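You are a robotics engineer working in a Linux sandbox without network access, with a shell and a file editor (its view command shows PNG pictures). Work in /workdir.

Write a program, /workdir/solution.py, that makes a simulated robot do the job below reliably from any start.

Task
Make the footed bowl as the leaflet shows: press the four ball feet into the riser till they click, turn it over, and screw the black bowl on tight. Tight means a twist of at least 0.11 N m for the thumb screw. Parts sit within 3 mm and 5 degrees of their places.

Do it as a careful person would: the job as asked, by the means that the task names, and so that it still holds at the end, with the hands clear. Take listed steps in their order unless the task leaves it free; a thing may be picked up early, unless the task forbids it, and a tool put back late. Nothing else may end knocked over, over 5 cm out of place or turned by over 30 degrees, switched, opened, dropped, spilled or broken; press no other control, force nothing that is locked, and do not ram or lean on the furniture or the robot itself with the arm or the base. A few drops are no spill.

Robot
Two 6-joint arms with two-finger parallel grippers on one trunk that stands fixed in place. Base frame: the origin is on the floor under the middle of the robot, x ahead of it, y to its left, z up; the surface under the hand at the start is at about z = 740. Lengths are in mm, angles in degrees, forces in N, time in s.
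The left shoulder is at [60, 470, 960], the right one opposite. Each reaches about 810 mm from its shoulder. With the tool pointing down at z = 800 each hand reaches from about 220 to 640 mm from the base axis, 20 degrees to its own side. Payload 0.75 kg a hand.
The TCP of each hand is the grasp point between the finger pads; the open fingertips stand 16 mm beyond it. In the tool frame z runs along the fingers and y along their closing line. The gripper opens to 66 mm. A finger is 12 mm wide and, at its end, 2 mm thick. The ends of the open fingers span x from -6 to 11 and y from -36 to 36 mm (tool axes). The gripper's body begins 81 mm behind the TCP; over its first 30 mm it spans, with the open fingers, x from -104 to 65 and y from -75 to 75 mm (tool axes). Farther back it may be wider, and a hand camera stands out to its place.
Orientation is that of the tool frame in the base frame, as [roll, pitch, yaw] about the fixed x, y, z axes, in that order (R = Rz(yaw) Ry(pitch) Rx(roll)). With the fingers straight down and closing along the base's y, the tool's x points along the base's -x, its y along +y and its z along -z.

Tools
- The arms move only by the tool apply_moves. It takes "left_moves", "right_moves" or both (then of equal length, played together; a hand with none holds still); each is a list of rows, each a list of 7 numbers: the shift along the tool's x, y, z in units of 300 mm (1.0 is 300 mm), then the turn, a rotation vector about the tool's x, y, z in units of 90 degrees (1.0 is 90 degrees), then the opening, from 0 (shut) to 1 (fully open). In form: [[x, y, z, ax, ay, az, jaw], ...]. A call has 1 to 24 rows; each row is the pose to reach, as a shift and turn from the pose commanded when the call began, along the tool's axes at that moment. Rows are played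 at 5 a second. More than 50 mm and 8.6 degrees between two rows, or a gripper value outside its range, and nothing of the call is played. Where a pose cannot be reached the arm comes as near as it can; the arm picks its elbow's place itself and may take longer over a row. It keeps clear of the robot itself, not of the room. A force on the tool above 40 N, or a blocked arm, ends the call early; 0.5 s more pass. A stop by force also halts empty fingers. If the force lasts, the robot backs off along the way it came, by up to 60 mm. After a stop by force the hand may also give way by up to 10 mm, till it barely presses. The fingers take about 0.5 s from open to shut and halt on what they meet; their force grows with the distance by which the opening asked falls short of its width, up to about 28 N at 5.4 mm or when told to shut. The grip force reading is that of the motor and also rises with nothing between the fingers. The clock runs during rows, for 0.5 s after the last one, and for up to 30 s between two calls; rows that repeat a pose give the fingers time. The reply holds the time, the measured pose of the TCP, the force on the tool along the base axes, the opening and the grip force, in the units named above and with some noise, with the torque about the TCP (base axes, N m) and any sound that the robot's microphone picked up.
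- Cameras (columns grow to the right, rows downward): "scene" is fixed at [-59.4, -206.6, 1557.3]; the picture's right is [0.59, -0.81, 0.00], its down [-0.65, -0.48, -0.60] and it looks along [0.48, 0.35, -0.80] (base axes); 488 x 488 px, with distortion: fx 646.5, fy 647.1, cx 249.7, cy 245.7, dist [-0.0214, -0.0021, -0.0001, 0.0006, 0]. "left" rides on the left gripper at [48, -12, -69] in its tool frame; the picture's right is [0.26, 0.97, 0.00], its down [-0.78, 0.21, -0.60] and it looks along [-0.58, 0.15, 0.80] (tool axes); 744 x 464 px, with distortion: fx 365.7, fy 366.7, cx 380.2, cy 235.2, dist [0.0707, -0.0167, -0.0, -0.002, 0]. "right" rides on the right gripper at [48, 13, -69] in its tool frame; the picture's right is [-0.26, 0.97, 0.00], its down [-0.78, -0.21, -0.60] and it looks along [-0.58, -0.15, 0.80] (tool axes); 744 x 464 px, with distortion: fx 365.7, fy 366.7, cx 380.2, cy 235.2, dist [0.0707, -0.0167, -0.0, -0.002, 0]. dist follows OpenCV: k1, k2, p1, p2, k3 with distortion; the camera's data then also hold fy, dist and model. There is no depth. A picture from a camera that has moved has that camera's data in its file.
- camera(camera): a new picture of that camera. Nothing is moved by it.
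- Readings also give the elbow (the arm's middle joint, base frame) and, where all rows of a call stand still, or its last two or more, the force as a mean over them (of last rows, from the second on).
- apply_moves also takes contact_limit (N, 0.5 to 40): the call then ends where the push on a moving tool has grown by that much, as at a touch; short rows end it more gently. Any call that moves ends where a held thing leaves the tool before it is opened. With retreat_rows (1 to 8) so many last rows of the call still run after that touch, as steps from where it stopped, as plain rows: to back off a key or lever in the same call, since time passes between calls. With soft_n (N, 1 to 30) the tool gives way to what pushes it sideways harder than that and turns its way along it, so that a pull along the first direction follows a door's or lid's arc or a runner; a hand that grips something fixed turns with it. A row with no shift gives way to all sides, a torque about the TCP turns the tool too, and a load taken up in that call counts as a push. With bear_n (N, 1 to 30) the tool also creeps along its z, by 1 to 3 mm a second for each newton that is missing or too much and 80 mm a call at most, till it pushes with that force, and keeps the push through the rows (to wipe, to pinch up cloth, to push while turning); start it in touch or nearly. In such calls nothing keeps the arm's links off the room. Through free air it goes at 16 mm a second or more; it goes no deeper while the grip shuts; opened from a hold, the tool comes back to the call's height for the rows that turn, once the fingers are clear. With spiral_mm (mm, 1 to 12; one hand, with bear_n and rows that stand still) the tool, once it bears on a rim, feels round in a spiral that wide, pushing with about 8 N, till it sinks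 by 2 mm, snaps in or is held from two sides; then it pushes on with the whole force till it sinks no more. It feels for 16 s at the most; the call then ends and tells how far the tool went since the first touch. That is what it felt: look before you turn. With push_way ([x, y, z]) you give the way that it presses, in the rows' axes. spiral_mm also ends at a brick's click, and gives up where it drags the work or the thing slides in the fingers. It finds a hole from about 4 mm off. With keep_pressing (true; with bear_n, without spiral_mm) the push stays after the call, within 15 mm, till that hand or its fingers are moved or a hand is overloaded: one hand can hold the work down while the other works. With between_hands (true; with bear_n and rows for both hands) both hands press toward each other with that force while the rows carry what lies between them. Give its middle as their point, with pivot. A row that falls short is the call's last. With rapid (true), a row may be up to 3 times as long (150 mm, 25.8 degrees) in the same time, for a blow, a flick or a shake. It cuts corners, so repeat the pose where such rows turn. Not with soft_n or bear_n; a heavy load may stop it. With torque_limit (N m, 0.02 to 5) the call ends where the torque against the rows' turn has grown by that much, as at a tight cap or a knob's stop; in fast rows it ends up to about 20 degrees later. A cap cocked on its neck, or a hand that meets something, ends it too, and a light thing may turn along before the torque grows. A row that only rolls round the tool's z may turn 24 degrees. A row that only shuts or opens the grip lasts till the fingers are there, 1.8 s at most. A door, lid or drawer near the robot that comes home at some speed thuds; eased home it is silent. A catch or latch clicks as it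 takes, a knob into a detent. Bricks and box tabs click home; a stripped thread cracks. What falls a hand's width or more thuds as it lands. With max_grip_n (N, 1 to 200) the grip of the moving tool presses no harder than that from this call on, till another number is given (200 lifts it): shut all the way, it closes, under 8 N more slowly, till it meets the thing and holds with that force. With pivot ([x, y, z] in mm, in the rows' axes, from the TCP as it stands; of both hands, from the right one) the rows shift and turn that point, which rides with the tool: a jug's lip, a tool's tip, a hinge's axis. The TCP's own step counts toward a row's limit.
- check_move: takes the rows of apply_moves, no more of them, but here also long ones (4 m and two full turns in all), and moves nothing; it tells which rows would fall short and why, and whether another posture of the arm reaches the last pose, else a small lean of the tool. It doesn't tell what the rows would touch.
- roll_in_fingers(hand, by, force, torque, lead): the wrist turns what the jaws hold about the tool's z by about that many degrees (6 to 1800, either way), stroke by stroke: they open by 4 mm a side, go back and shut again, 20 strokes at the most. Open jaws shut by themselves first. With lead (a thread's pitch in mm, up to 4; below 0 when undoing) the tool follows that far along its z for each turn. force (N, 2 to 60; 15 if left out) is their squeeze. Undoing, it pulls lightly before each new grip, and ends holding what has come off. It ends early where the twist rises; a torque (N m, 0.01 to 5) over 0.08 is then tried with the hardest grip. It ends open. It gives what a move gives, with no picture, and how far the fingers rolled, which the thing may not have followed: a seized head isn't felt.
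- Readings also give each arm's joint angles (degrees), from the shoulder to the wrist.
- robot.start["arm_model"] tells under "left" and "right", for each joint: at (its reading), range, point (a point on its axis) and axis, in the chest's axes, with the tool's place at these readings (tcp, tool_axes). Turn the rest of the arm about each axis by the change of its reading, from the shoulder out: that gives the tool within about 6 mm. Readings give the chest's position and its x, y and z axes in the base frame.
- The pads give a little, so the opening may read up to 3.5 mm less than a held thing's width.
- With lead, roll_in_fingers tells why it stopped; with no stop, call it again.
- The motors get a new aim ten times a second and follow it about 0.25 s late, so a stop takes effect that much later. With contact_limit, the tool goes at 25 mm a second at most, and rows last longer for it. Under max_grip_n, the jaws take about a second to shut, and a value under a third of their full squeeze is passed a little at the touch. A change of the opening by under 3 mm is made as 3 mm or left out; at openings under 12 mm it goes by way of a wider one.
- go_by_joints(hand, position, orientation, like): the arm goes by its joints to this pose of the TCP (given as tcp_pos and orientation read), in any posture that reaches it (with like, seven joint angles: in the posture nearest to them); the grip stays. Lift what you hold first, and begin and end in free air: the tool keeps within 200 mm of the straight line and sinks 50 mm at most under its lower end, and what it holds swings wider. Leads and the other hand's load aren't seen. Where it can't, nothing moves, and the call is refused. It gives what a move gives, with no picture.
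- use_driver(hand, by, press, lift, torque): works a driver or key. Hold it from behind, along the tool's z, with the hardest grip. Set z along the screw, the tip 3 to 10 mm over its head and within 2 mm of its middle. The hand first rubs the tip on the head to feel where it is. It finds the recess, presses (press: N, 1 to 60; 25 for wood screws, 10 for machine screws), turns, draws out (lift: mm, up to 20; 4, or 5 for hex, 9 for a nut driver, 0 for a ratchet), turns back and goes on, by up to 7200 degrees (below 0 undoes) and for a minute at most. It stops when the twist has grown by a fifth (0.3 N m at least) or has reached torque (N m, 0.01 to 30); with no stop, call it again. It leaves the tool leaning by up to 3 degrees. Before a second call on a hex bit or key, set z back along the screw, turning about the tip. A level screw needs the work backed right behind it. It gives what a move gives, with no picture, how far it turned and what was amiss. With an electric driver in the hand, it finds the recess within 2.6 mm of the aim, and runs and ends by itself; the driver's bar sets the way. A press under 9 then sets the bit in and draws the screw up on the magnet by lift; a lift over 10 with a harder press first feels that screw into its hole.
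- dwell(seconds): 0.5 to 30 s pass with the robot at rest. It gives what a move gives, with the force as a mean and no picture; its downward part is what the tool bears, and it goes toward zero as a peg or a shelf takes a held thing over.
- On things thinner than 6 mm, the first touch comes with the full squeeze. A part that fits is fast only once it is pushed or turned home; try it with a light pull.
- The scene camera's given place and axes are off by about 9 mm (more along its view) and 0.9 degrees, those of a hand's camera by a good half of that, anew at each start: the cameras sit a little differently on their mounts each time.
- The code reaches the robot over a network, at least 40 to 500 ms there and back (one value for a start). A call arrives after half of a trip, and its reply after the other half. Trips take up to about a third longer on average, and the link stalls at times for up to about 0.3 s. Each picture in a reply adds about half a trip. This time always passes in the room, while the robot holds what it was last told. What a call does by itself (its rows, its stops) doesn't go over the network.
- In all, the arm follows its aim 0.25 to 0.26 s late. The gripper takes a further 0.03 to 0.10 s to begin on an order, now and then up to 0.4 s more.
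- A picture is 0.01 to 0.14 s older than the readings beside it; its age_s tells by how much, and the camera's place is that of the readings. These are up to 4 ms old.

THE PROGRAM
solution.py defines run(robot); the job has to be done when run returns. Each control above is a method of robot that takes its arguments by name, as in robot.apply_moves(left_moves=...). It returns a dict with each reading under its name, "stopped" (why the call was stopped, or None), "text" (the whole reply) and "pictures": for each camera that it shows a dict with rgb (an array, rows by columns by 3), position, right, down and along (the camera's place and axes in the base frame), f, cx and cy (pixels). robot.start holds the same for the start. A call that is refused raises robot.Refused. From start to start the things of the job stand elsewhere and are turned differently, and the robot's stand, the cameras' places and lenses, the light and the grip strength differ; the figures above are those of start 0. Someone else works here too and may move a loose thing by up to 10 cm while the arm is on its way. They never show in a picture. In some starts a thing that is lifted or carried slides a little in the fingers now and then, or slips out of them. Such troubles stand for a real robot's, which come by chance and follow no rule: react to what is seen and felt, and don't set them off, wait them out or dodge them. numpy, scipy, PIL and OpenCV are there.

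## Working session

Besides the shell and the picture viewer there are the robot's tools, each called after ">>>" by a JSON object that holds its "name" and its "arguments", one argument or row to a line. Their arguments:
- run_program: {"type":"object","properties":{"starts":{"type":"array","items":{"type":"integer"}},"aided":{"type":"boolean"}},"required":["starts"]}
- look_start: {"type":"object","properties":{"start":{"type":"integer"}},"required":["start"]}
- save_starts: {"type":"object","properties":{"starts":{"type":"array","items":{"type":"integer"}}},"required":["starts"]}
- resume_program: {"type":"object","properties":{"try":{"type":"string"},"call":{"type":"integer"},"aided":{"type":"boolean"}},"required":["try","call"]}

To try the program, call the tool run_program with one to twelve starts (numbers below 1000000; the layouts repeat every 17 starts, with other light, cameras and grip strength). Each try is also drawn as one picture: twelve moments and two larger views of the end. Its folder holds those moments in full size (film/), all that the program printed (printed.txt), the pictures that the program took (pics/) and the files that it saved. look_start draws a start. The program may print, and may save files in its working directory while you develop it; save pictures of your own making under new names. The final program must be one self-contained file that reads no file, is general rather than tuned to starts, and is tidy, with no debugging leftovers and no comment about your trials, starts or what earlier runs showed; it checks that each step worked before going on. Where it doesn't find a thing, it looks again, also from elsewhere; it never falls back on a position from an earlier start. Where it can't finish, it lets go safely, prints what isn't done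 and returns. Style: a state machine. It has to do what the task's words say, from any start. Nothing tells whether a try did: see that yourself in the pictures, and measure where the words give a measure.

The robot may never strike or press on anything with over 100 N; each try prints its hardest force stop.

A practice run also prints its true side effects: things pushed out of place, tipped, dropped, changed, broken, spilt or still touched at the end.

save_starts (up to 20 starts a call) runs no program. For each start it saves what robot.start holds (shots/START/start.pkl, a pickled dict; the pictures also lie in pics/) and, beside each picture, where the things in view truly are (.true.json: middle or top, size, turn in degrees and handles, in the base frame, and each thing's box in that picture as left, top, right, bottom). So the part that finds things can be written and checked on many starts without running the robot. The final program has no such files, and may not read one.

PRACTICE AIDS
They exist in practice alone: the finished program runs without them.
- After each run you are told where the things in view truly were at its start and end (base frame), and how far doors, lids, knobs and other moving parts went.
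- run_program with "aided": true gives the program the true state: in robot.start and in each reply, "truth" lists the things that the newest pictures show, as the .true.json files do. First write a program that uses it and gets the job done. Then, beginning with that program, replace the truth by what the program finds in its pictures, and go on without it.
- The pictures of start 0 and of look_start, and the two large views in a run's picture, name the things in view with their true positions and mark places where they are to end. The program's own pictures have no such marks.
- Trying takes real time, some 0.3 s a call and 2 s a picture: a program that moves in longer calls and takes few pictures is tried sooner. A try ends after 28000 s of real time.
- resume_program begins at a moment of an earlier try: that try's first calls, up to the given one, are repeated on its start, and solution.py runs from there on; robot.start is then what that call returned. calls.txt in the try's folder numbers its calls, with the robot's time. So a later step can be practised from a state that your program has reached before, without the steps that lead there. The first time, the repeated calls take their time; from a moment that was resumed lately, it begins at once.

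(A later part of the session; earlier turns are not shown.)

```bash
cd /workdir && cat parts/30_things.py parts/32_riser.py
```

```text
# ---------------------------------------------------------------------- feet

def goldness(rgb):
    """About 0.5 on a ball, 0.15 or less on the mat and on wood."""
    green, blue = rgb[..., 1], rgb[..., 2]
    return (green - blue) / (green + blue + 12)


def tint(rgb):
    """How far a colour is from the pale one of a pin: near 0 on it, 0.4 on the mat or a ball."""
    red, green = rgb[..., 0], rgb[..., 1]
    return np.abs(goldness(rgb)) + 2 * np.maximum(green - red, 0) / (green + red + 12) + 0.4 * np.exp(-red / 45)


def gold_spots(view):
    """The middle pixels and radii of the round golden patches in a picture."""
    gold = ndimage.binary_fill_holes((goldness(view.soft) > 0.3) & (view.soft[..., 1] > 30) & ~view.fingers)
    depth = cv2.distanceTransform(gold.astype(np.uint8), cv2.DIST_L2, 5)
    spots = []
    while depth.max() > 5 and len(spots) < 30:
        row, col = np.unravel_index(depth.argmax(), depth.shape)
        spots.append((np.array([col, row], float), float(depth[row, col])))
        cv2.circle(depth, (int(col), int(row)), int(1.7 * spots[-1][1]), 0, -1)
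    return spots


def ball_outline(view, centre, count=48):
    ray = centre - view.pos
    sine = BALL_R / length(ray)
    return view.project(centre + BALL_R * (np.sqrt(1 - sine ** 2) * ring(ray, count) - sine * unit(ray)))


def fit_ball(view, guess, slack=5.0):
    """A ball's middle from its outline, within about `slack` mm of a guess, or None."""
    gold = goldness(view.soft)
    outline, scale = ball_outline(view, guess), view.pixels_per_mm(guess)
    normals = unit(outline - outline.mean(0))
    steps = np.arange(-slack * scale, slack * scale + 1, max(scale / 2, 1))
    shifts = np.stack(np.meshgrid(steps, steps), -1).reshape(-1, 1, 2)
    rim = max(1.5 * scale, 2) * normals
    drop = np.clip(sample(gold, outline + shifts - rim) - sample(gold, outline + shifts + rim), -0.2, 0.25)
    pixel = view.project(guess) + shifts[drop.mean(1).argmax(), 0]
    centre = view.pos + view.rays(pixel) * length(guess - view.pos)
    for image, reach in ((gold, 2.5 * scale + 2), (gold, scale + 2), (view.light[..., 2], 2.5)):
        outline = ball_outline(view, centre)
        edges, size = seek_edges(-image if image is gold else image, outline, normals, reach)
        usable = view.shows(edges + 2 * normals) & (size > (0.015 if image is gold else 0.7))
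        usable &= sample(gold, edges - rim) > sample(gold, edges + rim) + 0.08
        if usable.sum() < 16:
            return None
        fit = least_squares(lambda c: np.sum((ball_outline(view, c) - edges) * normals, 1)[usable],
                            centre, loss="cauchy", f_scale=0.5)
        centre = fit.x
    agree = normals[usable][np.abs(fit.fun) < 1.0]
    return centre if len(agree) >= 16 and length(agree.mean(0)) < 0.65 else None


def pin_scores(view, centre, ways, edge):
    """How well the picture shows a pale pin along each way, judged `edge` pixels off its outline."""
    ray = unit(centre + 17 * ways - view.pos)
    side = unit(np.cross(ways, ray))
    tilt = np.cross(side, ways)
    tilt *= -np.sign(np.sum(ways * ray, 1) * np.sum(tilt * ray, 1))[:, None]
    points, normals = [], []
    for s in (-1, 1):
        for reach in (13.5, 15.5, 17.5, 19.5):
            points.append(reach * ways + s * PIN_R * side)
            normals.append(s * side)
    for a in np.radians([45, 75, 105, 135]):
        points.append((PIN_END - 0.3) * ways + (PIN_R - 0.4) * (np.cos(a) * side + np.sin(a) * tilt))
        normal = unit(np.cross(np.cos(a) * tilt - np.sin(a) * side, ray))
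        normals.append(normal * np.sign(np.sum(normal * ways, 1))[:, None])
    points, normals = centre + np.stack(points, 1), np.stack(normals, 1)
    step = normals * edge / view.pixels_per_mm(centre)
    inner, outer = view.project(points - step), view.project(points + step)
    pin, around = sample(view.soft, inner), sample(view.soft, outer)
    contrast = np.log1p(np.maximum(tint(around) - tint(pin), 0) / 0.02)
    contrast *= np.clip((0.3 - tint(pin)) / 0.15, 0, 1)
    sight = unit(points - view.pos)
    hidden = ((length(np.cross(sight, centre - view.pos)) < BALL_R + 0.3) & (np.sum((points - centre) * sight, -1) > 0)
              | ~view.shows(inner))
    parts = np.where(hidden, 0.15, contrast).reshape(len(ways), 3, 4).mean(2)
    return np.sqrt(parts).mean(1) ** 2


def find_pin(sights, ways):
    """The way in which a pin points, from (view, ball's middle) pairs and ways to start from, and its score."""
    for edge, spread in ((None, 7.0), (1.8, 2.5), (1.3, 0.8), (1.3, 0.0)):
        scores = np.mean([np.sqrt(pin_scores(view, centre, ways, edge or max(view.pixels_per_mm(centre), 2)))
                          for view, centre in sights], 0) ** 2
        best = ways[scores.argmax()]
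        steps = np.radians(spread) * np.linspace(-1.5, 1.5, 11)[:, None]
        u, v = across(best)
        ways = unit(best + (steps * u)[:, None] + steps * v).reshape(-1, 3)
    return best, scores.max()


def resting_ways():
    """The ways in which the pin of a foot on a level surface can point."""
    return np.array([np.sin(np.radians(tilt)) * level(heading) - np.cos(np.radians(tilt)) * UP
                     for tilt in (66, 81, 92, 110, 125, 140, 155, 168, 179) for heading in np.arange(0, 360, 6.0)])


def gold_things(views, room):
    """The middles of the golden things on the table, the best attested first; their heights tell them apart."""
    golds = [goldness(view.soft) for view in views]

    def support(point):
        votes = []
        for view, gold in zip(views, golds):
            spokes = ring(point - view.pos, 12)
            inner, outer = view.project(point + 8 * spokes), view.project(point + 19 * spokes)
            if view.shows(inner).all() and length(point - view.pos) < 520 and not room.hides(view.pos, point):
                votes.append(np.clip(sample(gold, inner) - sample(gold, outer), -0.1, 0.25).mean() - 0.1)
        return sum(votes)

    guesses = []
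    for view in views:
        for pixel, radius in gold_spots(view):
            on_mat = room.inside_mat(view.on_level(pixel, MAT_Z + BALL_R)) > 0
            for z in ((MAT_Z if on_mat else TABLE_Z) + BALL_R, SCREW_TOP - HEAD_H / 2):
                point = view.on_level(pixel, z)
                if 8 < radius / view.pixels_per_mm(point) < 19 and room.within_work(point):
                    guesses.append((support(point) - 0.03 * (z > 770), point))
    found = []
    for score, point in sorted(guesses, key=lambda guess: -guess[0]):
        if score > 0.06 and all(length((point - other)[:2]) > (20 if max(point[2], other[2]) < 770 else 28)
                                for other in found):
            found.append(point)
    return found

# --------------------------------------------------------------------- riser

def redness(rgb):
    red, green = rgb[..., 0], rgb[..., 1]
    return (red - green) / (red + green + 20)


def level_grid(middle, reach, step):
    """Points of a level square grid round a point."""
    steps = np.arange(-reach, reach + step / 2, step)
    return middle + np.stack(np.meshgrid(steps, steps, [0.0]), -1).reshape(-1, 3)


def drum_outline(view, top, radius, height, count=48):
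    """The outline of an upright cylinder with the middle of its top face at `top`, and its outward normals."""
    spokes = ring(UP, count)
    points = top[..., None, :] + radius * spokes
    wall = np.sum((view.pos - points) * spokes, -1) > 0
    return points - height * wall[..., None] * UP, spokes


def find_riser(views, places):
    """The one of these places for the middle of the riser's top face that suits the pictures best, and its score."""
    total, seen = np.zeros((len(places), 36)), np.zeros((len(places), 36))
    for view in views:
        wood = np.clip(redness(view.soft), -0.06, 0.06) / 0.12
        points, spokes = drum_outline(view, places, RISER_R, RISER_H, 36)
        inner, outer = view.project(points - 5 * spokes), view.project(points + 5 * spokes)
        shown = view.shows(inner) & view.shows(outer)
        total += (sample(wood, inner) - sample(wood, outer)) * shown
        seen += shown
    scores = (total / np.maximum(seen, 1)).mean(1)
    return places[scores.argmax()], scores.max()


def hole_edges(view, middle, radius, reach, count=16):
    """Where a dark hole's rim shows on the level face through `middle`, and which of these points are sound."""
    spokes = ring(UP, count)
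    rim = view.project(middle + radius * spokes)
    normals = unit(view.project(middle + (radius + 0.1) * spokes) - rim)
    grey = np.sqrt(view.light[..., 0])
    edges, size = seek_edges(grey, rim, normals, reach * view.pixels_per_mm(middle) + 1)
    face = sample(grey, view.project(middle + (radius + 2.5) * spokes))
    return view.on_level(edges, middle[2]), view.shows(edges, 4) & (size > 0.03 * face)


def socket_places(top, heading):
    return top[..., None, :] + SOCKET_RING * level(heading + np.arange(4) * 90.0)


def fit_riser(view, guess, slack=12.0):
    """The middle of the riser's top face from its outline, or None."""
    top, score = find_riser([view], level_grid(guess, slack, 3.0))
    if score < 0.25:
        return None
    for reach in (5.0, 2.0):
        points, spokes = drum_outline(view, top, RISER_R, RISER_H, 72)
        points[:, 2] += np.where(points[:, 2] < top[2], RISER_CHAMFER, -RISER_CHAMFER)
        outline = view.project(points)
        way = unit(view.project(points + np.cross(UP, spokes)) - outline)
        normals = np.c_[-way[:, 1], way[:, 0]]
        normals *= np.sign(np.sum(normals * (view.project(points + spokes) - outline), 1))[:, None]
        edges, size = seek_edges(view.light[..., 1] - view.light[..., 0], outline, normals,
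                                 reach * view.pixels_per_mm(top) + 1)
        usable = view.shows(edges, 4) & (size > 1.0)
        if usable.sum() < 24:
            return None
        fit = least_squares(lambda s: np.sum((view.project(points + [*s, 0]) - edges) * normals, 1)[usable],
                            np.zeros(2), loss="cauchy", f_scale=0.7)
        top = top + [*fit.x, 0]
    return top if np.sum(np.abs(fit.fun) < 1.5) >= 24 else None


def socket_heading(view, top):
    """The heading from the riser's middle to a socket, from the dark or golden spots on its face."""
    headings = np.arange(0, 90, 0.5)
    middles = socket_places(top, headings[:, None])
    grey = np.log(view.soft[..., 0] + 10)
    inner, outer = (view.project(middles[:, :, None] + r * ring(UP, 12)) for r in (3.0, 6.5))
    depth = (sample(grey, outer) - sample(grey, inner)).mean(2) * view.shows(outer).all(2)
    depth = ndimage.gaussian_filter1d(np.clip(depth, 0, 1).sum(1), 2, mode="wrap")
    return headings[depth.argmax()] if depth.max() > 0.2 else None
```

```bash
cd /workdir && cat parts/40_arm.py parts/50_room.py
```

```text
# ---------------------------------------------------------------------- arms

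class Calibration:
    """A Kalman filter for the errors between an arm's readings and its true pose."""

    JOINTS, TILT, MOUNT, AIM = slice(0, 5), slice(5, 7), slice(7, 10), slice(10, 13)
    HEADING, ORIGIN, LIFT, LOCAL = 13, slice(14, 16), 16, slice(17, 23)
    LOCAL_SIZE = np.array([0.6, 0.6, 0.6, 0.12, 0.12, 0.12])

    def __init__(self, side, mount, aim):
        self.side, self.mount, self.aim = side, mount, aim
        self.x = np.zeros(23)
        self.spread = np.diag(np.r_[0.7, 0.7, 3, 3, 3, 0.5, 0.5, 5, 5, 5, 0.5, 0.5, 0.5,
                                    3, 30, 30, 3, self.LOCAL_SIZE] ** 2)
        self.grid_fits = 0
        self.finger_fits = 0
        self.last = None

    def frame(self, x):
        """The rotation and shift from the arm's own frame to that of the mat's grid."""
        root, pivot, back = SHOULDER[self.side], np.array([400.0, 0, 0]), rot_z(-x[self.HEADING])
        rotation = back @ turn([*x[self.TILT], 0])
        return rotation, pivot + back @ (root - pivot) - rotation @ root + [*-x[self.ORIGIN], x[self.LIFT]]

    def tool(self, q, x=None):
        """The true TCP and tool axes at these joint readings."""
        x = self.x if x is None else x
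        tcp, axes = linkage(self.side, q + np.r_[0, x[self.JOINTS]])[:2]
        (rotation, shift), local = self.frame(x), x[self.LOCAL]
        return rotation @ tcp + shift + local[:3], turn(local[3:]) @ rotation @ axes

    def camera(self, q, x=None):
        x = self.x if x is None else x
        tcp, axes = self.tool(q, x)
        axes = axes @ turn(x[self.AIM])
        return tcp + axes @ (self.mount + x[self.MOUNT]), axes @ self.aim

    def postures(self, tcp, axes):
        """The joint readings within the joints' ranges at which the tool truly has this pose."""
        (rotation, shift), local = self.frame(self.x), self.x[self.LOCAL]
        found = postures(self.side, rotation.T @ (tcp - shift - local[:3]), rotation.T @ turn(local[3:]).T @ axes)
        found = [q - np.r_[0, self.x[self.JOINTS]] for q in found]
        return [q for q in found if np.all(q > JOINT_LOW) and np.all(q < JOINT_HIGH)]

    def learn(self, slopes, change, left):
        """Take in that quantities with these slopes changed so, and have this covariance left."""
        before = slopes @ self.spread @ slopes.T
        gain = self.spread @ slopes.T @ np.linalg.inv(before)
        self.x = self.x + gain @ change
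        self.spread = self.spread - gain @ (before - left) @ gain.T

    def fade(self, q):
        """Errors that belong to one posture fade as the arm leaves it."""
        keep = np.ones(len(self.x))
        keep[self.LOCAL] = 0.9 * np.exp(-length(q - (q if self.last is None else self.last)) / 40)
        self.x = self.x * keep
        self.spread = self.spread * np.outer(keep, keep)
        self.spread[self.LOCAL, self.LOCAL] += np.diag((1 - keep[self.LOCAL] ** 2) * self.LOCAL_SIZE ** 2)
        self.last = q

    def see_fingers(self, view, q, width):
        view.pos, view.axes = self.camera(q)
        tcp, axes = self.tool(q)
        shift = fit_fingertips(view, tcp, axes, width)
        if shift is None:
            return
        slopes = np.eye(len(self.x))[self.MOUNT]
        before = slopes @ self.spread @ slopes.T
        if shift @ np.linalg.solve(before + np.eye(3), shift) < 25:
            left = np.linalg.inv(np.linalg.inv(before) + np.eye(3) / 0.6 ** 2)
            self.learn(slopes, left @ shift / 0.6 ** 2, left)
            self.finger_fits += 1

    def see_grid(self, view, q):
        view.pos, view.axes = self.camera(q)
        lines = grid_lines(view)
        if lines is None or (self.grid_fits == 0 and len(lines[0]) < 600):
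            return False
        if self.grid_fits == 0:
            self.x[self.HEADING] += grid_heading(view, lines)
        pos, axes = self.camera(q)
        slopes = np.zeros((6, len(self.x)))
        for k, step in enumerate(0.05 * np.eye(len(self.x))):
            p, r = self.camera(q, self.x + step)
            slopes[:, k] = np.r_[p - pos, turn_of(r @ axes.T)] / 0.05
        if self.grid_fits < 3 or np.diag(slopes @ self.spread @ slopes.T)[:2].max() > 2.0 ** 2:
            self.spread[self.ORIGIN, self.ORIGIN] += 30.0 ** 2 * np.eye(2)
        fit = fit_grid(lines, pos - MAT_Z * UP, axes, slopes @ self.spread @ slopes.T)
        if fit is None:
            return False
        self.learn(slopes, *fit)
        for _ in range(2):
            p, r = self.camera(q)
            rest = np.r_[pos + fit[0][:3] - p, turn_of(turn(fit[0][3:]) @ axes @ r.T)]
            self.learn(slopes, rest, slopes @ self.spread @ slopes.T)
        self.grid_fits += 1
        return True


class Arm:
    """One arm: its readings, its camera, and moves that allow for sag and friction."""

    HEAVY_POINT = np.array([-6.0, 0, -123])
    SAG = np.array([0, 2.89, 1.45, 11.1, 6.2, 108])               # degrees for each metre of its lever
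    STIFFNESS = np.array([1.35, 4.6, 4.0, 1.15, 1.6, 0.5])        # N m for each degree
    FRICTION = np.array([0.35, -0.05, 0.31, 0.08, 0.1, 0.33])     # degrees
    LOAD_FRICTION = np.array([0, 0.54, 0.2, 0, 0, 0])

    def __init__(self, robot, side, readings):
        self.robot, self.side, self.readings = robot, side, readings
        view = View(robot.start["pictures"][side])
        tcp, axes = self.read_pose()
        self.cal = Calibration(side, axes.T @ (view.pos - tcp), axes.T @ view.axes)
        self.aimed = self.q - self.sag(self.q)
        self.goal, self.way = self.q, np.zeros(6)
        self.bias = np.zeros(6)
        self.opening = min(self.width, FULL_OPEN)

    def reading(self, name):
        return np.array(self.readings[self.side + "_" + name], float)

    def read_pose(self):
        roll, pitch, yaw = self.reading("orientation")
        return self.reading("tcp_pos"), rot_z(yaw) @ rot_y(pitch) @ rot_x(roll)

    @property
    def q(self):
        return joints_at(self.side, *self.read_pose(), np.delete(self.reading("joint angles"), 2))

    @property
    def width(self):
        return float(self.reading("width"))

    def pose(self):
        return self.cal.tool(self.q)

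    def look(self):
        """A picture from the hand camera, with the camera's true pose."""
        view = View(self.robot.camera(camera=self.side)["pictures"][self.side])
        axes = view.axes @ self.cal.aim.T
        q = joints_at(self.side, view.pos - axes @ self.cal.mount, axes, self.q)
        self.cal.fade(q)
        if self.cal.finger_fits < 4 and self.width > 60:
            self.cal.see_fingers(view, q, self.width)
        view.pos, view.axes = self.cal.camera(q)
        view.fingers = finger_mask(view, *self.cal.tool(q), self.width)
        view.on_grid = self.cal.see_grid(view, q)
        view.pos, view.axes = self.cal.camera(q)
        view.q, view.tool = q, self.cal.tool(q)
        return view

    def slopes(self, q, point):
        """How a point of the tool shifts, in the arm's own frame, for a degree of each joint."""
        j = jacobian(self.side, q)
        return j[:3] + np.radians(np.cross(j[3:].T, linkage(self.side, q)[1] @ point)).T

    def sag(self, q):
        """How far the joints come to rest beyond their command, friction aside."""
        return -np.degrees(self.slopes(q, self.HEAVY_POINT)[2]) / 1000 * self.SAG

    def command_for(self, q, push=0.0, point=np.zeros(3)):
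        """The command that brings the joints to q, each moving its present way, while a point presses down."""
        lag = self.sag(q) + push * np.degrees(self.slopes(q, point)[2]) / 1000 / self.STIFFNESS
        friction = np.maximum(self.FRICTION + self.LOAD_FRICTION * np.abs(lag), 0.08)
        return q - lag + self.way * friction + self.bias

    def send(self, commands, **options):
        """Play joint commands as rows of tool poses; gives the reply."""
        tcp, axes = linkage(self.side, self.aimed)[:2]
        rows = []
        for command in commands:
            p, r = linkage(self.side, command)[:2]
            rows.append([*(axes.T @ (p - tcp) / 300), *(turn_of(axes.T @ r) / 90), self.opening / FULL_OPEN])
        reply = self.robot.apply_moves(**{self.side + "_moves": np.array(rows).tolist()}, **options)
        self.readings.update(reply)
        self.aimed = commands[-1]
        return reply

    def follow(self, path, pace=30.0, rest=1, **options):
        """Move through joint angles at `pace` mm a row, easing out at the end."""
        path = np.vstack([self.q, path])
        self.bias *= np.exp(-length(path[-1] - path[0]) / 40)
        steps = np.diff(path, axis=0)
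        moves = [jacobian(self.side, q) @ step for q, step in zip(path, steps)]
        cost = [max(length(m[:3]) / pace, length(m[3:]) / min(6.0, pace / 3), np.abs(s).max() / 12, 1e-6)
                for m, s in zip(moves, steps)]
        marks = np.r_[0, np.cumsum(cost)]
        tail = np.array([0.9, 0.35, 0.1, 0.0])
        body = np.linspace(marks[-1], 0.9, max(int(np.ceil(marks[-1] - 0.9)), 0) + 1)[1:-1]
        commands, last = [], path[0]
        for left in np.r_[body, tail[tail < 0.8 * marks[-1]]]:
            q = np.array([np.interp(marks[-1] - left, marks, joint) for joint in path.T])
            moving = np.abs(q - last) > 0.04
            self.way = np.where(moving, np.sign(q - last), self.way)
            last = np.where(moving, q, last)
            commands.append(self.command_for(q))
        self.goal = last
        commands = self.spaced(commands + commands[-1:] * rest)
        for k in range(0, len(commands), 24):
            reply = self.send(commands[k:k + 24], **options)
            if reply["stopped"]:
                break
        return reply

    def step(self, q, push=0.0, point=np.zeros(3), rows=1):
        """A small move toward joint angles; only joints with some way to go change their way."""
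        self.way = np.where(np.abs(q - self.goal) > 0.03, np.sign(q - self.goal), self.way)
        self.goal = np.where(np.abs(q - self.goal) > 0.03, q, self.goal)
        command = self.command_for(q, push, point)
        return self.send(self.spaced([(self.aimed + command) / 2] + [command] * rows))

    def wrist_shift(self, q, point, shift):
        """The turn of the two light wrist joints that shifts a point of the tool sideways."""
        j = (self.cal.frame(self.cal.x)[0] @ self.slopes(q, point))[:2, 3:5]
        return np.r_[0, 0, 0, np.linalg.solve(j.T @ j + 0.1 * np.eye(2), j.T @ shift[:2]), 0]

    def spaced(self, commands):
        """The commands with more put between any two that are too far apart for a row."""
        out, last = [], self.aimed
        for command in commands:
            (p, r), (p0, r0) = linkage(self.side, command)[:2], linkage(self.side, last)[:2]
            parts = int(max(length(p - p0) / 45, length(turn_of(r @ r0.T)) / 8)) + 1
            out += [last + (command - last) * (k + 1) / parts for k in range(parts)]
            last = command
        return out

    def resync(self):
        """Make the commanded pose known again after a call that moved it by itself."""
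        self.way = np.zeros(6)
        command = self.command_for(self.q)
        tcp, axes = linkage(self.side, command)[:2]
        orientation = Rotation.from_matrix(axes).as_euler("xyz", degrees=True)
        self.readings.update(self.robot.go_by_joints(hand=self.side, position=tcp.tolist(),
                                                     orientation=orientation.tolist(),
                                                     like=np.insert(command, 2, 0).tolist()))
        self.aimed = command

    def grip(self, opening, rows=2, **options):
        self.opening = opening
        return self.send([self.aimed] * rows, **options)


# ---------------------------------------------------------------------- room

FINGER_BALLS = np.array([[1, 1, 13.5, 2.5], [6.5, 1, 13.5, 2.5], [-2, 2.5, 3, 3.5], [7, 2.5, 3, 3.5],
                         [-7, 5, -10, 5], [10, 5, -10, 5], [-12, 9, -25, 8], [14, 9, -25, 8], [1, 14, -25, 8],
                         [-14, 14, -45, 12], [16, 14, -45, 12], [-14, 14, -60, 12], [16, 14, -60, 12]])
BODY_BALLS = np.array([[x, y, -81, 13] for x in (-19, 19) for y in np.linspace(-64, 64, 7)]
                      + [[54, y, z, 9] for y in (-17, 0, 17) for z in (-75, -90)]
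                      + [[x, y, z, 10] for x in (-107, -88, -69) for y in (-19, 0, 19) for z in (-99, -121)]
                      + [[0, 0, z, 42] for z in (-125, -160, -200)])


class Room:
    """What stands on the table, for keeping clear of it."""

    CELL, CORNER, SHAPE = 2.5, np.array([100.0, -520.0]), (260, 470)
    MAT_WIDTH, LEAFLET_LEAN, LEAFLET_TOP, CLUTTER_TOP = 535.0, 36.0, 1020.0, 768.0
    STAND_FRONT, STAND_TOP = 190.0, 840.0

    def __init__(self):
        rows, cols = np.indices(self.SHAPE)
        self.cells = np.dstack([self.CORNER[0] + self.CELL * rows, self.CORNER[1] + self.CELL * cols,
                                np.full(self.SHAPE, MAT_Z)])
        self.bare = np.zeros(self.SHAPE, bool)
        self.mat_near, self.mat_middle, self.leaflet_foot = 200.0, 150.0, 540.0
        self.to_clutter = np.zeros(self.SHAPE)
        self.things = {}

    def cells_in(self, view):
        """The cells that a picture shows, and those of them that it shows as bare mat."""
        pixels = view.project(self.cells)
        shown = view.shows(pixels) & (length(self.cells - view.pos) < 2.2 * (view.pos[2] - MAT_Z))
        return shown, shown & (sample(mat_mask(view).astype(np.float32), pixels) > 0.5)

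    def find_mat(self):
        """Place the mat, and the leaflet that stands on it, by the cells seen bare."""
        xs, ys = self.cells[:, 0, 0], self.cells[0, :, 1]
        window = np.ones(round(self.MAT_WIDTH / self.CELL))
        self.mat_middle = ys[np.convolve(np.minimum(self.bare.sum(0), 40), window, "same").argmax()]
        wide = xs[self.bare[:, np.abs(ys - self.mat_middle) < 180].sum(1) > 30]
        if len(wide) < 100:
            raise Setback("the mat was not seen")
        self.mat_near, self.leaflet_foot = wide[0], wide[-1] + self.CELL
        self.update()

    def update(self):
        clutter = (self.inside_mat(self.cells) > 8) & ~ndimage.binary_closing(self.bare)
        self.to_clutter = ndimage.distance_transform_edt(~clutter) * self.CELL

    def clear_round(self, point, radius):
        self.bare |= length((self.cells - point)[..., :2]) < radius
        self.update()

    def inside_mat(self, points):
        """How far points lie inside the mat's near and side edges."""
        return np.minimum(points[..., 0] - self.mat_near, self.MAT_WIDTH / 2 - np.abs(points[..., 1] - self.mat_middle))

    def to_leaflet(self, points):
        x, y, z = np.moveaxis(points, -1, 0)
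        lean = np.radians(self.LEAFLET_LEAN)
        face = (self.leaflet_foot - x) * np.cos(lean) + (z - MAT_Z) * np.sin(lean)
        return np.maximum.reduce([face, np.abs(y - self.mat_middle) - 220, z - self.LEAFLET_TOP])

    def hides(self, eye, point):
        """Whether the leaflet stands between an eye and a point."""
        return self.to_leaflet(np.linspace(eye, point, 12)).min() < 0

    def within_work(self, point):
        near = min(length((point - shoulder)[:2]) for shoulder in SHOULDER.values())
        return point[0] > 190 and abs(point[1]) < 520 and near < 720 and self.to_leaflet(point) > 5

    def floor(self, point):
        return MAT_Z if self.inside_mat(point) > 0 else TABLE_Z

    def to_things(self, points, skip=()):
        """The distance of points from everything that stands on the table."""
        index = np.clip(((points[..., :2] - self.CORNER) / self.CELL).round().astype(int), 0, np.array(self.SHAPE) - 1)
        z = points[..., 2]
        gaps = [self.to_leaflet(points) - 6,
                np.maximum(self.to_clutter[index[..., 0], index[..., 1]] - 2, z - self.CLUTTER_TOP)]
        for name, (centre, radius, top) in self.things.items():
            if name not in skip:
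                gaps.append(np.maximum(length((points - centre)[..., :2]) - radius, z - top))
        return np.minimum.reduce(gaps)

    def gap(self, arm, q, opening=None, skip=(), load=None):
        """The least distance of the hand, and of balls that stand for its load, from the room."""
        tcp, axes = arm.cal.tool(q)
        finger = FINGER_BALLS + [0, (arm.width if opening is None else opening) / 2, 0, 0]
        balls = np.vstack([finger, finger * [1, -1, 1, 1], BODY_BALLS] + ([] if load is None else [load]))
        points = tcp + balls[:, :3] @ axes.T
        floor = points[:, 2] - np.where(self.inside_mat(points) > -3, MAT_Z, TABLE_Z) + 8 * (balls[:, 3] < 4)
        rotation, shift = arm.cal.frame(arm.cal.x)
        stand = np.maximum((points - shift) @ rotation[:, 0] - self.STAND_FRONT, points[:, 2] - self.STAND_TOP)
        return (np.minimum.reduce([self.to_things(points, skip), floor, stand]) - balls[:, 3]).min()


def strain(q):
    """A cost for postures near a joint's limit, the stretched arm or the straight wrist."""
    margin = np.minimum(q - JOINT_LOW, JOINT_HIGH - q)
    return np.sum(np.maximum(1 - margin / 15, 0) ** 2) * 4 + 6 * max(1 - abs(q[4]) / 25, 0) ** 2


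def line_path(arm, start, tcp, axes):
    """Joint angles along the straight way from the pose at `start` to another, or None."""
    p, r = arm.cal.tool(start)
    twist = turn_of(axes @ r.T)
    parts = int(max(length(tcp - p) / 12, length(twist) / 4)) + 1
    path = [start]
    for share in np.arange(1, parts + 1) / parts:
        options = arm.cal.postures(p + share * (tcp - p), turn(share * twist) @ r)
        q = min(options, key=lambda o: np.abs(o - path[-1]).max(), default=None)
        if q is None or np.abs(q - path[-1]).max() > 30:
            return None
        path.append(q)
    return path[1:]


def free_path(room, arm, start, goal, **hand):
    """A way through joint space from one posture to another that keeps clear of the room, or None."""
    ends = room.gap(arm, start, **hand), room.gap(arm, goal, **hand)
    for rise, fold in ((0, 0), (8, 0), (16, 4), (25, 10), (35, 15), (50, 20)):
        lift = np.array([0, -rise, fold, 0, 0, 0])
        corners = [start, *np.clip([start + lift, goal + lift], JOINT_LOW + 1, JOINT_HIGH - 1), goal]
        path = np.vstack([np.linspace(a, b, int(np.abs((b - a) * [1, 1, 1, 0.5, 0.5, 0.5]).max() / 1.5) + 2)[1:]
                          for a, b in zip(corners, corners[1:])])
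        from_ends = [np.abs(path - q).max(1) for q in (start, goal)]
        needed = np.minimum.reduce([np.full(len(path), 35.0)] + [g - 2 + 1.5 * d for g, d in zip(ends, from_ends)])
        if all(room.gap(arm, q, **hand) >= need for q, need in zip(path, needed)):
            return list(path)
    return None


@dataclass
class Reach:
    """A posture at a piece of work, and the way in to it from a posture that stands off."""
    cost: float
    axes: np.ndarray
    way_in: list
    gap: float


def best_reach(room, arm, point, grip_at, choices, standoff, rise=None, **hand):
    """The best of (tool axes, cost) choices for bringing a point of the tool to a place, or None.

    The way in comes along the tool's z, or straight down where `rise` is set.
    """
    now, options = arm.q, []
    for axes, cost in choices:
        tcp = point - axes @ grip_at
        options += [(cost + strain(q) + np.abs(q - now).max() / 400, q, tcp, axes)
                    for q in arm.cal.postures(tcp, axes)]
    best = None
    for cost, q, tcp, axes in sorted(options, key=lambda o: o[0]):
        if best and cost >= best.cost:
            break
        gap = room.gap(arm, q, **hand)
        cost += 3 * max(1 - gap / 8, 0) ** 2
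        if gap < 0 or (best and cost >= best.cost):
            continue
        way_out = line_path(arm, q, tcp + standoff * (UP if rise else -axes[:, 2]), axes)
        if way_out and min(room.gap(arm, w, **hand) for w in way_out) > min(gap, 5) - 1:
            cost += strain(way_out[-1]) / 2
            if not best or cost < best.cost:
                best = Reach(cost, axes, way_out[::-1] + [q], gap)
    return best
```

```bash
cd /workdir && cat dev/common.py dev/t2.py dev/harness.py
```

```text
import sys; sys.path.insert(0,'/workdir/dev')
from harness import Logged, snap, unsnap
import pickle, copy
np.set_printoptions(precision=1,suppress=True,linewidth=170)
SURVEY=[(330,400,1030,0,-12),(400,400,1030,0,5),(450,150,990,0,0),(380,130,1000,0,-10),(300,100,990,-10,-12),(400,200,960,-80,10),(400,150,960,70,0)]
def goq(room,arm,q,pace=40,**hand):
    path=free_path(room,arm,arm.q,q,**hand)
    if path is None: raise Setback('no path')
    r=arm.follow(path,pace)
    if r['stopped'] or np.abs(arm.q-q).max()>1: print(arm.side,'err',(arm.q-q).round(2),r['stopped'],round(r['time'],1))
    return q
def gonom(room,arm,tcp,axes):
    qs=[q for q in postures(arm.side,np.array(tcp,float),axes) if np.all(q>JOINT_LOW) and np.all(q<JOINT_HIGH)]
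    if not qs: print('unreachable',tcp); return None
    return goq(room,arm,min(qs,key=lambda q:strain(q)+np.abs(q-arm.q).max()/60))
class X:
    def __init__(s,robot):
        s.robot=Logged(robot); s.rd=dict(robot.start); s.room=Room(); s.truth={}
        s.arms={k:Arm(s.robot,k,s.rd) for k in ('left','right')}; s.L=s.arms['left']
    def look(s,arm,tag,**k):
        v=arm.look(); w=copy.copy(v); w.rgb=v.rgb.astype(np.uint8); del w.soft, w.light
        for t in s.robot.truth or []: s.truth[(t['name'],tuple(t['centre']))]=t
        s.robot.note('view',dict(tag=tag,side=arm.side,v=w.__dict__,truth=s.robot.truth,width=arm.width,fits=(arm.cal.grid_fits,arm.cal.finger_fits),**k)); return v
    def park(s,arm): gonom(s.room,arm,(380,-HANDED[arm.side]*470,1040),tool_axes(0))
    def survey(s,arm):
        sg=-HANDED[arm.side]; vs=[s.look(arm,'start')]
        for x,y,z,h,l in SURVEY:
            gonom(s.room,arm,(x,sg*y,z),tool_axes(sg*h,l)); vs.append(s.look(arm,'survey'))
        for v in vs:
            v.pos,v.axes=arm.cal.camera(v.q); s.room.bare|=s.room.cells_in(v)[1]
        s.room.find_mat(); return vs
    def world(s,arm,p):
        R,t=arm.cal.frame(arm.cal.x); return at_height(R@np.array(p,float)+t,p[2])
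    def say(s,arm,tag,r,point=np.zeros(3)):
        p,R=arm.pose(); c=arm.cal.tool(arm.aimed)
        snd=[l for l in r['text'].split('\n') if not l.startswith(('left_','right_','time','chest','left joints','right joints'))]
        print('%-8s'%tag,'#%d'%s.robot.n,p+R@point,'cmd',c[0]+c[1]@point-(p+R@point),'F',arm.reading('wrist_force'),'w',arm.width,r['stopped'] or '',' | '.join(snd)[:230])
    def save(s,name):
        snap(name+'.state',s,globals()); print('saved',name,'after call',s.robot.n)
def resume(robot,path):
    robot=Logged(robot); x=unsnap('/workdir/runs/'+path+'.state',globals(),robot); return x
GRIP=np.array([3.,0,7])
def hole(v,m,r):
    for reach in (2.5,1.2):
        e,ok=hole_edges(v,m,r,reach,24)
        if ok.sum()<14: return None
        f=least_squares(lambda s:length(e[ok,:2]-s[:2])-s[2],[m[0],m[1],r],loss='cauchy',f_scale=.2); m=np.r_[f.x[:2],m[2]]
    return m
def pick(x,arm,k,c):
    room=x.room; room.clear_round(c,28)
    re=best_reach(room,arm,c,np.array([3.,0,80]),[(tool_axes(h,l),l/30) for h in range(0,360,20) for l in (0,15,30)],15,opening=66)
    arm.opening=66; goq(room,arm,re.way_in[-1]); v=x.look(arm,'inspect')
    g=min((v.on_level(p,761.1) for p,r in gold_spots(v)),key=lambda g:length(g-c))
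    b=fit_ball(v,g); w,sc=find_pin([v],[b],resting_ways()); b=v.on_level(v.project(b),761.1)
    print('foot',b,'tilt',angle_between(w,-UP).round(),bearing(w).round(),sc.round(1))
    ch=[(tool_axes(bearing(w),l,180),(36-l)/8) for l in range(24,40,2)]
    re=best_reach(room,arm,b,GRIP,ch,60,opening=42,skip=(k,))
    if re is None: print('no direct grasp'); return None
    arm.opening=42; goq(room,arm,re.way_in[0]); v2=x.look(arm,'standoff')
    b2=fit_ball(v2,b); w,sc=find_pin([v,v2],[b,b2],resting_ways()); b=v2.on_level(v2.project(b2),761.1)
    print('foot',b,'tilt',angle_between(w,-UP).round(),bearing(w).round(),sc.round(1),'lean',angle_between(re.axes[:,2],-UP).round(),'gap',round(re.gap,1),'q',re.way_in[-1])
    axes=tool_axes(bearing(w),angle_between(re.axes[:,2],-UP),180)
    p1=line_path(arm,arm.q,b-axes@(GRIP+[0,0,25]),axes); p2=line_path(arm,p1[-1],b-axes@GRIP,axes)
    r=arm.follow(p1+p2,12); x.say(arm,'down',r,GRIP)
    v=x.look(arm,'at'); bb=fit_ball(v,b); print('ball in tool',(bb-v.tool[0])@v.tool[1])
    r=arm.grip(0,3); x.say(arm,'grip',r,GRIP)
    v=x.look(arm,'gripped'); bb=v.on_level(v.project(fit_ball(v,b)),761.1); rng_=length(bb-v.pos); print('ball in tool by level',(bb-v.tool[0])@v.tool[1])
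    p,R=arm.pose(); r=arm.follow(line_path(arm,arm.q,p+50*UP,R),15); x.say(arm,'lift',r,GRIP)
    del room.things[k]
    b,w,v=in_hand(x,arm); p,R=v.tool; b=(v.pos+unit(p+R@b-v.pos)*rng_-p)@R; print('ball',b)
    return b,w,v
def in_hand(x,arm):
    v=x.look(arm,'hand'); p,R=v.tool
    b=fit_ball(v,p+R@GRIP)
    ways=np.array([R@rot_z(s)@rot_y(a)@UP for a in range(15,70,3) for s in range(-21,22,3)])
    w,sc=find_pin([v],[b],ways); b,w=(b-p)@R,w@R
    print('in hand',b,'alpha %.1f side %.1f sc %.1f'%(np.degrees(np.arctan2(w[0],w[2])),np.degrees(np.arcsin(w[1])),sc))
    return b,w,v
def run(robot):
    x=X(robot); arm=x.L; room=x.room; x.park(x.arms['right']); vs=x.survey(arm)
    top,_=find_riser(vs,level_grid(np.array([420,150,767.]),300,6))
    T=list(x.truth.values())
    for k,t in enumerate(T):
        if t['name'] in('round riser','black bowl','ball foot','thumb screw'):
            room.things[k]=(x.world(arm,t['centre']),t['size'][0]/2+2,t['foot_top_z'][1]-4*(t['name']=='ball foot'))
    feet=[k for k in room.things if T[k]['name']=='ball foot' and T[k]['centre'][2]>758]
    n=0
    for k in feet:
        re=best_reach(room,arm,top,np.array([-20.,0,130]),[(tool_axes(h,l),l/30) for h in range(0,360,20) for l in (0,15)],15,opening=66)
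        arm.opening=66; goq(room,arm,re.way_in[-1]); v=x.look(arm,'riser')
        top=hole(v,fit_riser(v,top),3.4); h=socket_heading(v,top); S=socket_places(top,h); S=S[np.argsort(-length(S-SHOULDER['left']))]; s=S[n]
        print('riser',top,h)
        got=pick(x,arm,k,room.things[k][0])
        if got is None: continue
        b,w,_=got; tip=b+PIN_END*w
        base=swing(w,-UP); load=np.array([[*b,12]])
        re=best_reach(room,arm,s+UP*(12.1),b,[(rot_z(h)@base,0) for h in range(0,360,10)],40,rise=True)
        print('insert q',re.way_in[-1],'gap',re.gap)
        goq(room,arm,re.way_in[0],load=load); v=x.look(arm,'over'); print('socket',s,hole(v,s,4.4))
        axes=swing(re.axes@w,-UP)@re.axes; tip=b+PIN_END*w
        path=line_path(arm,arm.q,s+14*UP-axes@tip,axes); r=arm.follow(path,6); x.say(arm,'hover',r,tip)
        v=x.look(arm,'hover'); print('socket',s,hole(v,s,4.4))
        x.keep=(s,b,w,axes); x.save('hover%d'%n)
        insert(x,arm,s,b,w,axes); break
def insert(x,arm,s,b,w,axes,off=np.zeros(3)):
    tip=b+PIN_END*w; s=s+off; trim=np.zeros(6); q=arm.q
    def at(): p,R=arm.pose(); return p+R@tip
    def go(h,push):
        q=line_path(arm,arm.q,s+h*UP-axes@tip,axes)[-1]
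        return arm.step(q+trim,push,b)
    for h,push in [(10,0),(7,0),(5,0),(3.5,0),(2,0),(2,0),(0.5,0),(-1,0),(-2,1)]+[(None,f) for f in range(3,30,3)]:
        r=go(h if h is not None else at()[2]-s[2]-2,push); x.say(arm,'%s %d'%(h,push),r,tip)
        if push<4: trim+=0.8*arm.wrist_shift(arm.q,tip,s-at())
        if h==-2 or push in(12,27):
            x.look(arm,'push'); print([ (t['centre'],t['tilt']) for t in x.robot.truth if t['name'] in('ball foot','round riser')][:2])
    arm.step(arm.q); r=arm.grip(40,3); x.say(arm,'open',r,tip); p,R=arm.pose()
    arm.follow(line_path(arm,arm.q,p-50*R[:,2],R),15); x.look(arm,'after'); print([ (t['centre'],t['tilt']) for t in x.robot.truth if t['name'] in('ball foot','round riser')][:2])
import pickle, time
class Logged:
    """wraps the robot, logs every call"""
    def __init__(s,robot):
        s._r=robot; s.start=robot.start; s.Refused=robot.Refused; s.f=open('log.pkl','wb'); s.n=0; s.truth=robot.start.get('truth'); s.t=0
        pickle.dump(('start',{},robot.start),s.f)
    def note(s,kind,obj): pickle.dump(('note:'+kind,obj,None),s.f); s.f.flush()
    def __getattr__(s,name):
        f=getattr(s._r,name)
        def g(**k):
            s.n+=1
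            try: r=f(**k)
            except s.Refused as e:
                pickle.dump((name,k,{'refused':str(e)}),s.f); print('REFUSED',name,e); raise
            if r.get('truth'): s.truth=r['truth']
            s.t=r.get('time',s.t)
            pickle.dump((name,k,r),s.f); s.f.flush(); return r
        return g
    def thing(s,n): return [t for t in s.truth if t['name']==n]
def load(run):
    out=[]
    with open(f'/workdir/runs/{run}/log.pkl','rb') as f:
        while True:
            try: out.append(pickle.load(f))
            except (EOFError,pickle.UnpicklingError): return out
def views(run):
    import numpy as np, cv2, core
    out=[]
    for name,k,r in load(run):
        if name=='note:view':
            v=core.View.__new__(core.View); v.__dict__.update(k['v']); v.rgb=v.rgb.astype(np.float32); v.soft=cv2.GaussianBlur(v.rgb,(0,0),1.0); v.light=cv2.GaussianBlur(255*(v.rgb/255)**2.2,(0,0),1.0)
            v.tag=k['tag']; v.side=k['side']; v.truth=k['truth']; v.info=k; out.append(v)
    return out
def sheet(path,ims,cols,sc=1.0):
    import numpy as np, cv2
    ims=[cv2.resize(np.clip(i if i.ndim==3 else np.dstack([i]*3),0,255).astype(np.uint8),None,fx=sc,fy=sc,interpolation=cv2.INTER_AREA if sc<1 else cv2.INTER_CUBIC) for i in ims]
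    h=max(i.shape[0] for i in ims);w=max(i.shape[1] for i in ims)
    ims=[np.pad(i,((0,h-i.shape[0]+1),(0,w-i.shape[1]+1),(0,0))) for i in ims]
    while len(ims)%cols: ims.append(np.zeros_like(ims[0]))
    cv2.imwrite(path,np.vstack([np.hstack(ims[i:i+cols]) for i in range(0,len(ims),cols)])[...,::-1])
def snap(path,obj,G):
    class P(pickle.Pickler):
        def persistent_id(s,o):
            if isinstance(o,Logged): return ('robot',)
            if isinstance(o,type) and G.get(o.__name__) is o and o.__module__ in('<run_path>','core'): return ('class',o.__name__)
    with open(path,'wb') as f: P(f).dump(obj)
def unsnap(path,G,robot):
    class U(pickle.Unpickler):
        def persistent_load(s,p): return robot if p[0]=='robot' else G[p[1]]
    with open(path,'rb') as f: return U(f).load()
def joint_log(run,side='left',aimed=None):
    """per apply_moves: n, q, command, torque, reply"""
    import numpy as np, core
    from core import Arm, linkage, joints_at, jacobian, turn
    L=load(run); st=L[0][2]
    class R: start=st
    rd=dict(st); a=Arm(R,side,rd); c=a.aimed if aimed is None else aimed; n=0; out=[]
    for name,k,r in L[1:]:
        if name.startswith('note'): continue
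        n+=1
        if name!='apply_moves' or side+'_moves' not in k or 'refused' in r: continue
        p,Rm=linkage(side,c)[:2]
        for row in k[side+'_moves']:
            c=joints_at(side,p+Rm@np.array(row[:3])*300,Rm@turn(np.array(row[3:6])*90),c)
        rd.update(r); q=a.q; J=jacobian(side,q)
        F=np.array(r.get(side+'_mean force',r[side+'_wrist_force'])); M=np.array(r[side+'_moment'])
        tau=np.degrees(J[:3].T@np.array(r[side+'_wrist_force']))/1000+J[3:].T@M
        out.append(dict(n=n,q=q,c=c,tau=tau,sag=a.sag(q),F=F,r=r,k=k))
    return out
def scatter(X,Y,W=None,title='',size=300,line=False):
    import numpy as np, cv2
    X=np.array(X,float);Y=np.array(Y,float); im=np.full((size,size,3),255,np.uint8)
    f=lambda v,A:(v-A.min())/max(np.ptp(A),1e-9)*(size-50)+35
    for A,h in ((X,0),(Y,1)):
        st=10**np.floor(np.log10(max(np.ptp(A),1e-9))); st*=0.2 if np.ptp(A)/st<1.6 else 0.5 if np.ptp(A)/st<4 else 1
        for t in np.arange(np.ceil(A.min()/st),np.floor(A.max()/st)+1)*st:
            p=int(f(t,A))
            if h: cv2.line(im,(30,size-p),(size,size-p),(220,)*3); cv2.putText(im,'%g'%round(t,4),(0,size-p),0,.35,(0,0,0))
            else: cv2.line(im,(p,0),(p,size-25),(220,)*3); cv2.putText(im,'%g'%round(t,4),(p-8,size-10),0,.35,(0,0,0))
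    P=[(int(f(x,X)),size-int(f(y,Y))) for x,y in zip(X,Y)]
    for i,p in enumerate(P):
        w=0 if W is None else W[i]; cv2.circle(im,p,2 if line else 3,(int(255*max(w,0)),int(160*(1-abs(w))),int(255*max(-w,0))),-1)
        if line and i: cv2.line(im,P[i-1],p,(120,)*3)
    cv2.putText(im,title,(40,12),0,.45,(0,0,0)); return im
```

View /workdir/start0/pics/000_scene.png

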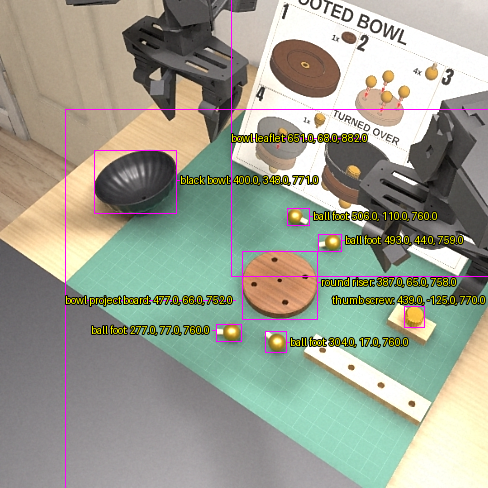

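```bash
cd /workdir && ls runs/014_start0 runs/014_start0/film pics; cat runs/014_start0/printed.txt | cut -c1-220; cat dev/v5.py; cat dev/t1.py
```

```text
pics:

runs/014_start0:
calls.txt
film
film.png
hover0.state
log.pkl
pics
printed.txt
solution.py

runs/014_start0/film:
00_0s.png
01_6s.png
02_19s.png
03_24s.png
04_29s.png
05_37s.png
06_49s.png
07_54s.png
08_59s.png
09_64s.png
10_75s.png
11_76s.png
riser [410.2  92.3 767. ] 45.0
foot [528.5 141.4 761.1] tilt 91.0 -82.0 2.3
foot [528.3 141.4 761.1] tilt 83.0 -81.0 2.1 lean 38.0 gap 11.2 q [28.  48.3 81.8 51.1 41.8 90. ]
down     #24 [527.5 141.1 759.8] cmd [ 5.3 -6.3 13.2] F [-2.1  2.8  2. ] w 42.0  
ball in tool [ 4.6 -1.1  6. ]
grip     #26 [528.2 140.  760.4] cmd [ 4.6 -5.  12.7] F [-2.5  1.1  1.9] w 22.4  
ball in tool by level [ 3.9 -0.1  6.6]
lift     #28 [525.8 140.3 807.2] cmd [ 4.8 -5.8 26.2] F [ 2.3 -0.3 -2.7] w 22.4  
in hand [ 4.6 -0.3  4.6] alpha 43.1 side 1.0 sc 2.5
ball [ 3.6 -0.1  6.4]
insert q [ 63.9  51.   74.4 -54.9  59.7 111.8] gap 1.2153155852058717
socket [437.1  65.4 767. ] [435.9  65.2 767. ]
hover    #33 [436.5  66.6 778.5] cmd [ 5.8 -0.9 10.9] F [0.1 0.  0.6] w 22.4  
socket [437.1  65.4 767. ] [436.9  65.6 767. ]
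saved hover0 after call 34
10 0     #35 [436.9  65.8 774.9] cmd [ 7.6 -4.1 14.4] F [-2.1  3.4  1.3] w 22.4  
7 0      #36 [437.4  65.1 773. ] cmd [ 7.1 -3.7 13.4] F [-1.6  2.6  1.8] w 22.4  
5 0      #37 [437.5  64.8 770.5] cmd [ 6.8 -3.2 13.7] F [-1.8  2.   1.1] w 22.4  
3.5 0    #38 [437.8  64.7 769.4] cmd [ 5.8 -2.6 12.8] F [-0.2  2.5  1.8] w 22.4  
2 0      #39 [437.2  65.9 766.8] cmd [ 5.8 -2.5 13.6] F [-1.5  2.7  0.9] w 22.4  
2 0      #40 [437.4  65.8 766.8] cmd [ 5.5 -3.6 13.3] F [-2.4  2.8  1.3] w 22.4  
0.5 0    #41 [437.5  64.  766.6] cmd [ 5.2 -2.1 11.8] F [ 0.4 -0.3  2.4] w 22.4  
-1 0     #42 [437.2  65.6 766.4] cmd [ 5.2 -1.8 10.6] F [-1.1  0.6  1.4] w 22.4  
-2 1     #43 [436.6  66.8 762.1] cmd [ 5.1 -3.4 12.5] F [-1.9  3.7  1.4] w 22.4  
[([387.0, 65.0, 758.0], 0), ([414.0, 39.0, 779.0], 1)]
None 3   #45 [437.   64.6 758. ] cmd [ 4.4 -1.4  9.8] F [ 0.  -0.2  1. ] w 22.4  
None 6   #46 [437.6  64.6 757.5] cmd [2.2 0.6 3. ] F [-2.   1.6  8. ] w 22.4  
None 9   #47 [437.6  64.7 757.4] cmd [ 0.7  1.5 -0.5] F [-0.6 -0.4  8.9] w 22.4  
None 12  #48 [437.8  64.9 757.2] cmd [-1.1  2.6 -4. ] F [-0.8 -0.2 11.2] w 22.4  
[([387.0, 64.0, 758.0], 0), ([415.0, 37.0, 774.0], 1)]
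None 15  #50 [437.5  64.8 757. ] cmd [ -5.1   9.1 -13.1] F [ 1.4 -2.  15.3] w 22.4  
None 18  #51 [437.6  65.  756.9] cmd [ -7.5  11.8 -19.9] F [ 1.7 -0.3 18.8] w 22.4  
None 21  #52 [437.7  65.3 756.7] cmd [-10.2  14.4 -26.6] F [-0.3  0.3 23. ] w 22.4  
None 24  #53 [437.8  65.4 756.4] cmd [-12.8  17.3 -33.2] F [ 2.9 -2.  25. ] w 22.6  heard: snap
None 27  #54 [437.9  65.5 756.5] cmd [-15.5  20.3 -40.3] F [ 0.2  0.4 30.9] w 22.6  
[([387.0, 64.0, 758.0], 0), ([414.0, 37.0, 773.0], 1)]
open     #57 [437.8  64.6 756.2] cmd [ 7.3 -4.3 23.3] F [ 1.8 -1.5 -1.8] w 39.6  
[([388.0, 64.0, 758.0], 0), ([415.0, 37.0, 773.0], 0)]
from harness import *
import numpy as np, cv2, time, sys
from core import *
np.set_printoptions(precision=0,suppress=True,linewidth=170)
runs=('009_start2','009_start4','009_start7','009_start8','009_start10','009_start13')
for run in runs:
    vs=views(run); T={}
    for v in vs:
        for t in v.truth:
            if t['name'] in('ball foot','thumb screw','bowl project board'): T[tuple(t['centre'])]=t
    b=[t for t in T.values() if 'board' in t['name']][0]['centre']
    room=Room(); room.mat_near=b[0]-280; room.mat_middle=b[1]; room.leaflet_foot=b[0]+85
    for side in ('left','right'):
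        S=[v for v in vs if v.side==side and v.tag in('survey',)]; t0=time.time()
        f=gold_things(S,room)
        print(run[9:],side[0],' '.join('%s%s'%(p,'ok' if min(length((p-c)[:2])+1e3*((t['name']=='thumb screw')!=(p[2]>770)) for c,t in T.items())<25 else 'BAD') for p in f),'%.1fs'%(time.time()-t0))
    C=[v for v in vs if v.tag=='ball foot']
    for a,b in zip(C[::2],C[1::2]):
        t=a.info['target']; c=np.array(t['centre'],float); z=761.1 if c[2]>758 else 752.1; sights=[]
        for v in (a,b):
            g=min((v.on_level(p,z) for p,r in gold_spots(v)),key=lambda s:length(s-c)); sights.append((v,fit_ball(v,g)))
        w,sc=find_pin(sights,resting_ways()); print('   tilt %.0f/%d h %.0f sc %.1f %s d%.0f'%(angle_between(w,-UP),t['tilt'],bearing(w),sc,'T' if z<760 else '',angle_between(a.pos-c,b.pos-c)),end='')
    print()
import sys; sys.path.insert(0,'/workdir/dev')
from harness import Logged
import pickle, copy
SURVEY=[(330,400,1030,0,-12),(400,400,1030,0,5),(470,120,1000,0,0),(420,100,1020,0,-12),(300,80,1000,-10,-15),(400,200,960,-80,10),(400,150,960,70,0)]
def goq(room,arm,q,pace=40,**hand):
    path=free_path(room,arm,arm.q,q,**hand)
    if path is None: print('no path'); return None
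    r=arm.follow(path,pace)
    if r['stopped'] or np.abs(arm.q-q).max()>1: print(arm.side,'err',(arm.q-q).round(2),r['stopped'],round(r['time'],1))
    return q
def goto(room,arm,tcp,axes,pace=40,**hand):
    qs=arm.cal.postures(np.array(tcp,float),axes)
    if not qs: print('unreachable',tcp); return None
    return goq(room,arm,min(qs,key=lambda q:strain(q)+np.abs(q-arm.q).max()/60),pace,**hand)
def run(robot):
    robot=Logged(robot); rd=dict(robot.start); room=Room()
    arms={s:Arm(robot,s,rd) for s in ('left','right')}
    truth={}
    def look(arm,tag,**k):
        v=arm.look(); room.bare|=room.bare_in(v); w=copy.copy(v); w.rgb=v.rgb.astype(np.uint8); del w.soft
        for t in robot.truth: truth[(t['name'],tuple(t['centre']))]=t
        robot.note('view',dict(tag=tag,side=arm.side,v=w.__dict__,truth=robot.truth,fits=(arm.cal.grid_fits,arm.cal.finger_fits),**k)); return v
    def park(arm):
        s=-HANDED[arm.side]; goto(room,arm,(380,s*470,1040),tool_axes(0))
    look(arms['right'],'start'); park(arms['right'])
    for side in ('left','right'):
        arm=arms[side]; s=-HANDED[side]
        if side=='left': look(arm,'start')
        for k,(x,y,z,h,l) in enumerate(SURVEY):
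            goto(room,arm,(x,s*y,z),tool_axes(s*h,l)); look(arm,'survey')
        print(side,arm.cal.grid_fits,arm.cal.finger_fits)
        park(arm)
    room.find_mat(arms['left'].cal.x[13]); print('mat',room.mat_near,room.mat_middle,room.leaflet_foot)
    robot.note('room',room.__dict__)
    T=list(truth.values())
    for k,t in enumerate(T):
        if t['name'] in('round riser','black bowl','ball foot','thumb screw'):
            room.things[k]=(np.array(t['centre']),t['size'][0]/2,t['foot_top_z'][1])
    done=set()
    for side in ('left','right'):
        arm=arms[side]
        for k in list(room.things):
            t=T[k]; c=np.array(t['centre'],float)
            if k in done: continue
            far={'round riser':130,'black bowl':170}.get(t['name'],70)
            rng=np.random.default_rng(k)
            for rep in range(2):
                ch=[(tool_axes(h,l,r),rng.random()+abs(l-(0,30)[rep])/20) for h in range(0,360,20) for l in (0,15,30) for r in (0,180)]
                re=best_reach(room,arm,c,np.array([3.,0,far]),ch,15)
                if re is None: continue
                if goq(room,arm,re.way_in[-1]) is None: continue
                look(arm,t['name'],target=t); done.add(k)
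        park(arm)
    print('missed',[T[k]['name'] for k in room.things if k not in done])
```

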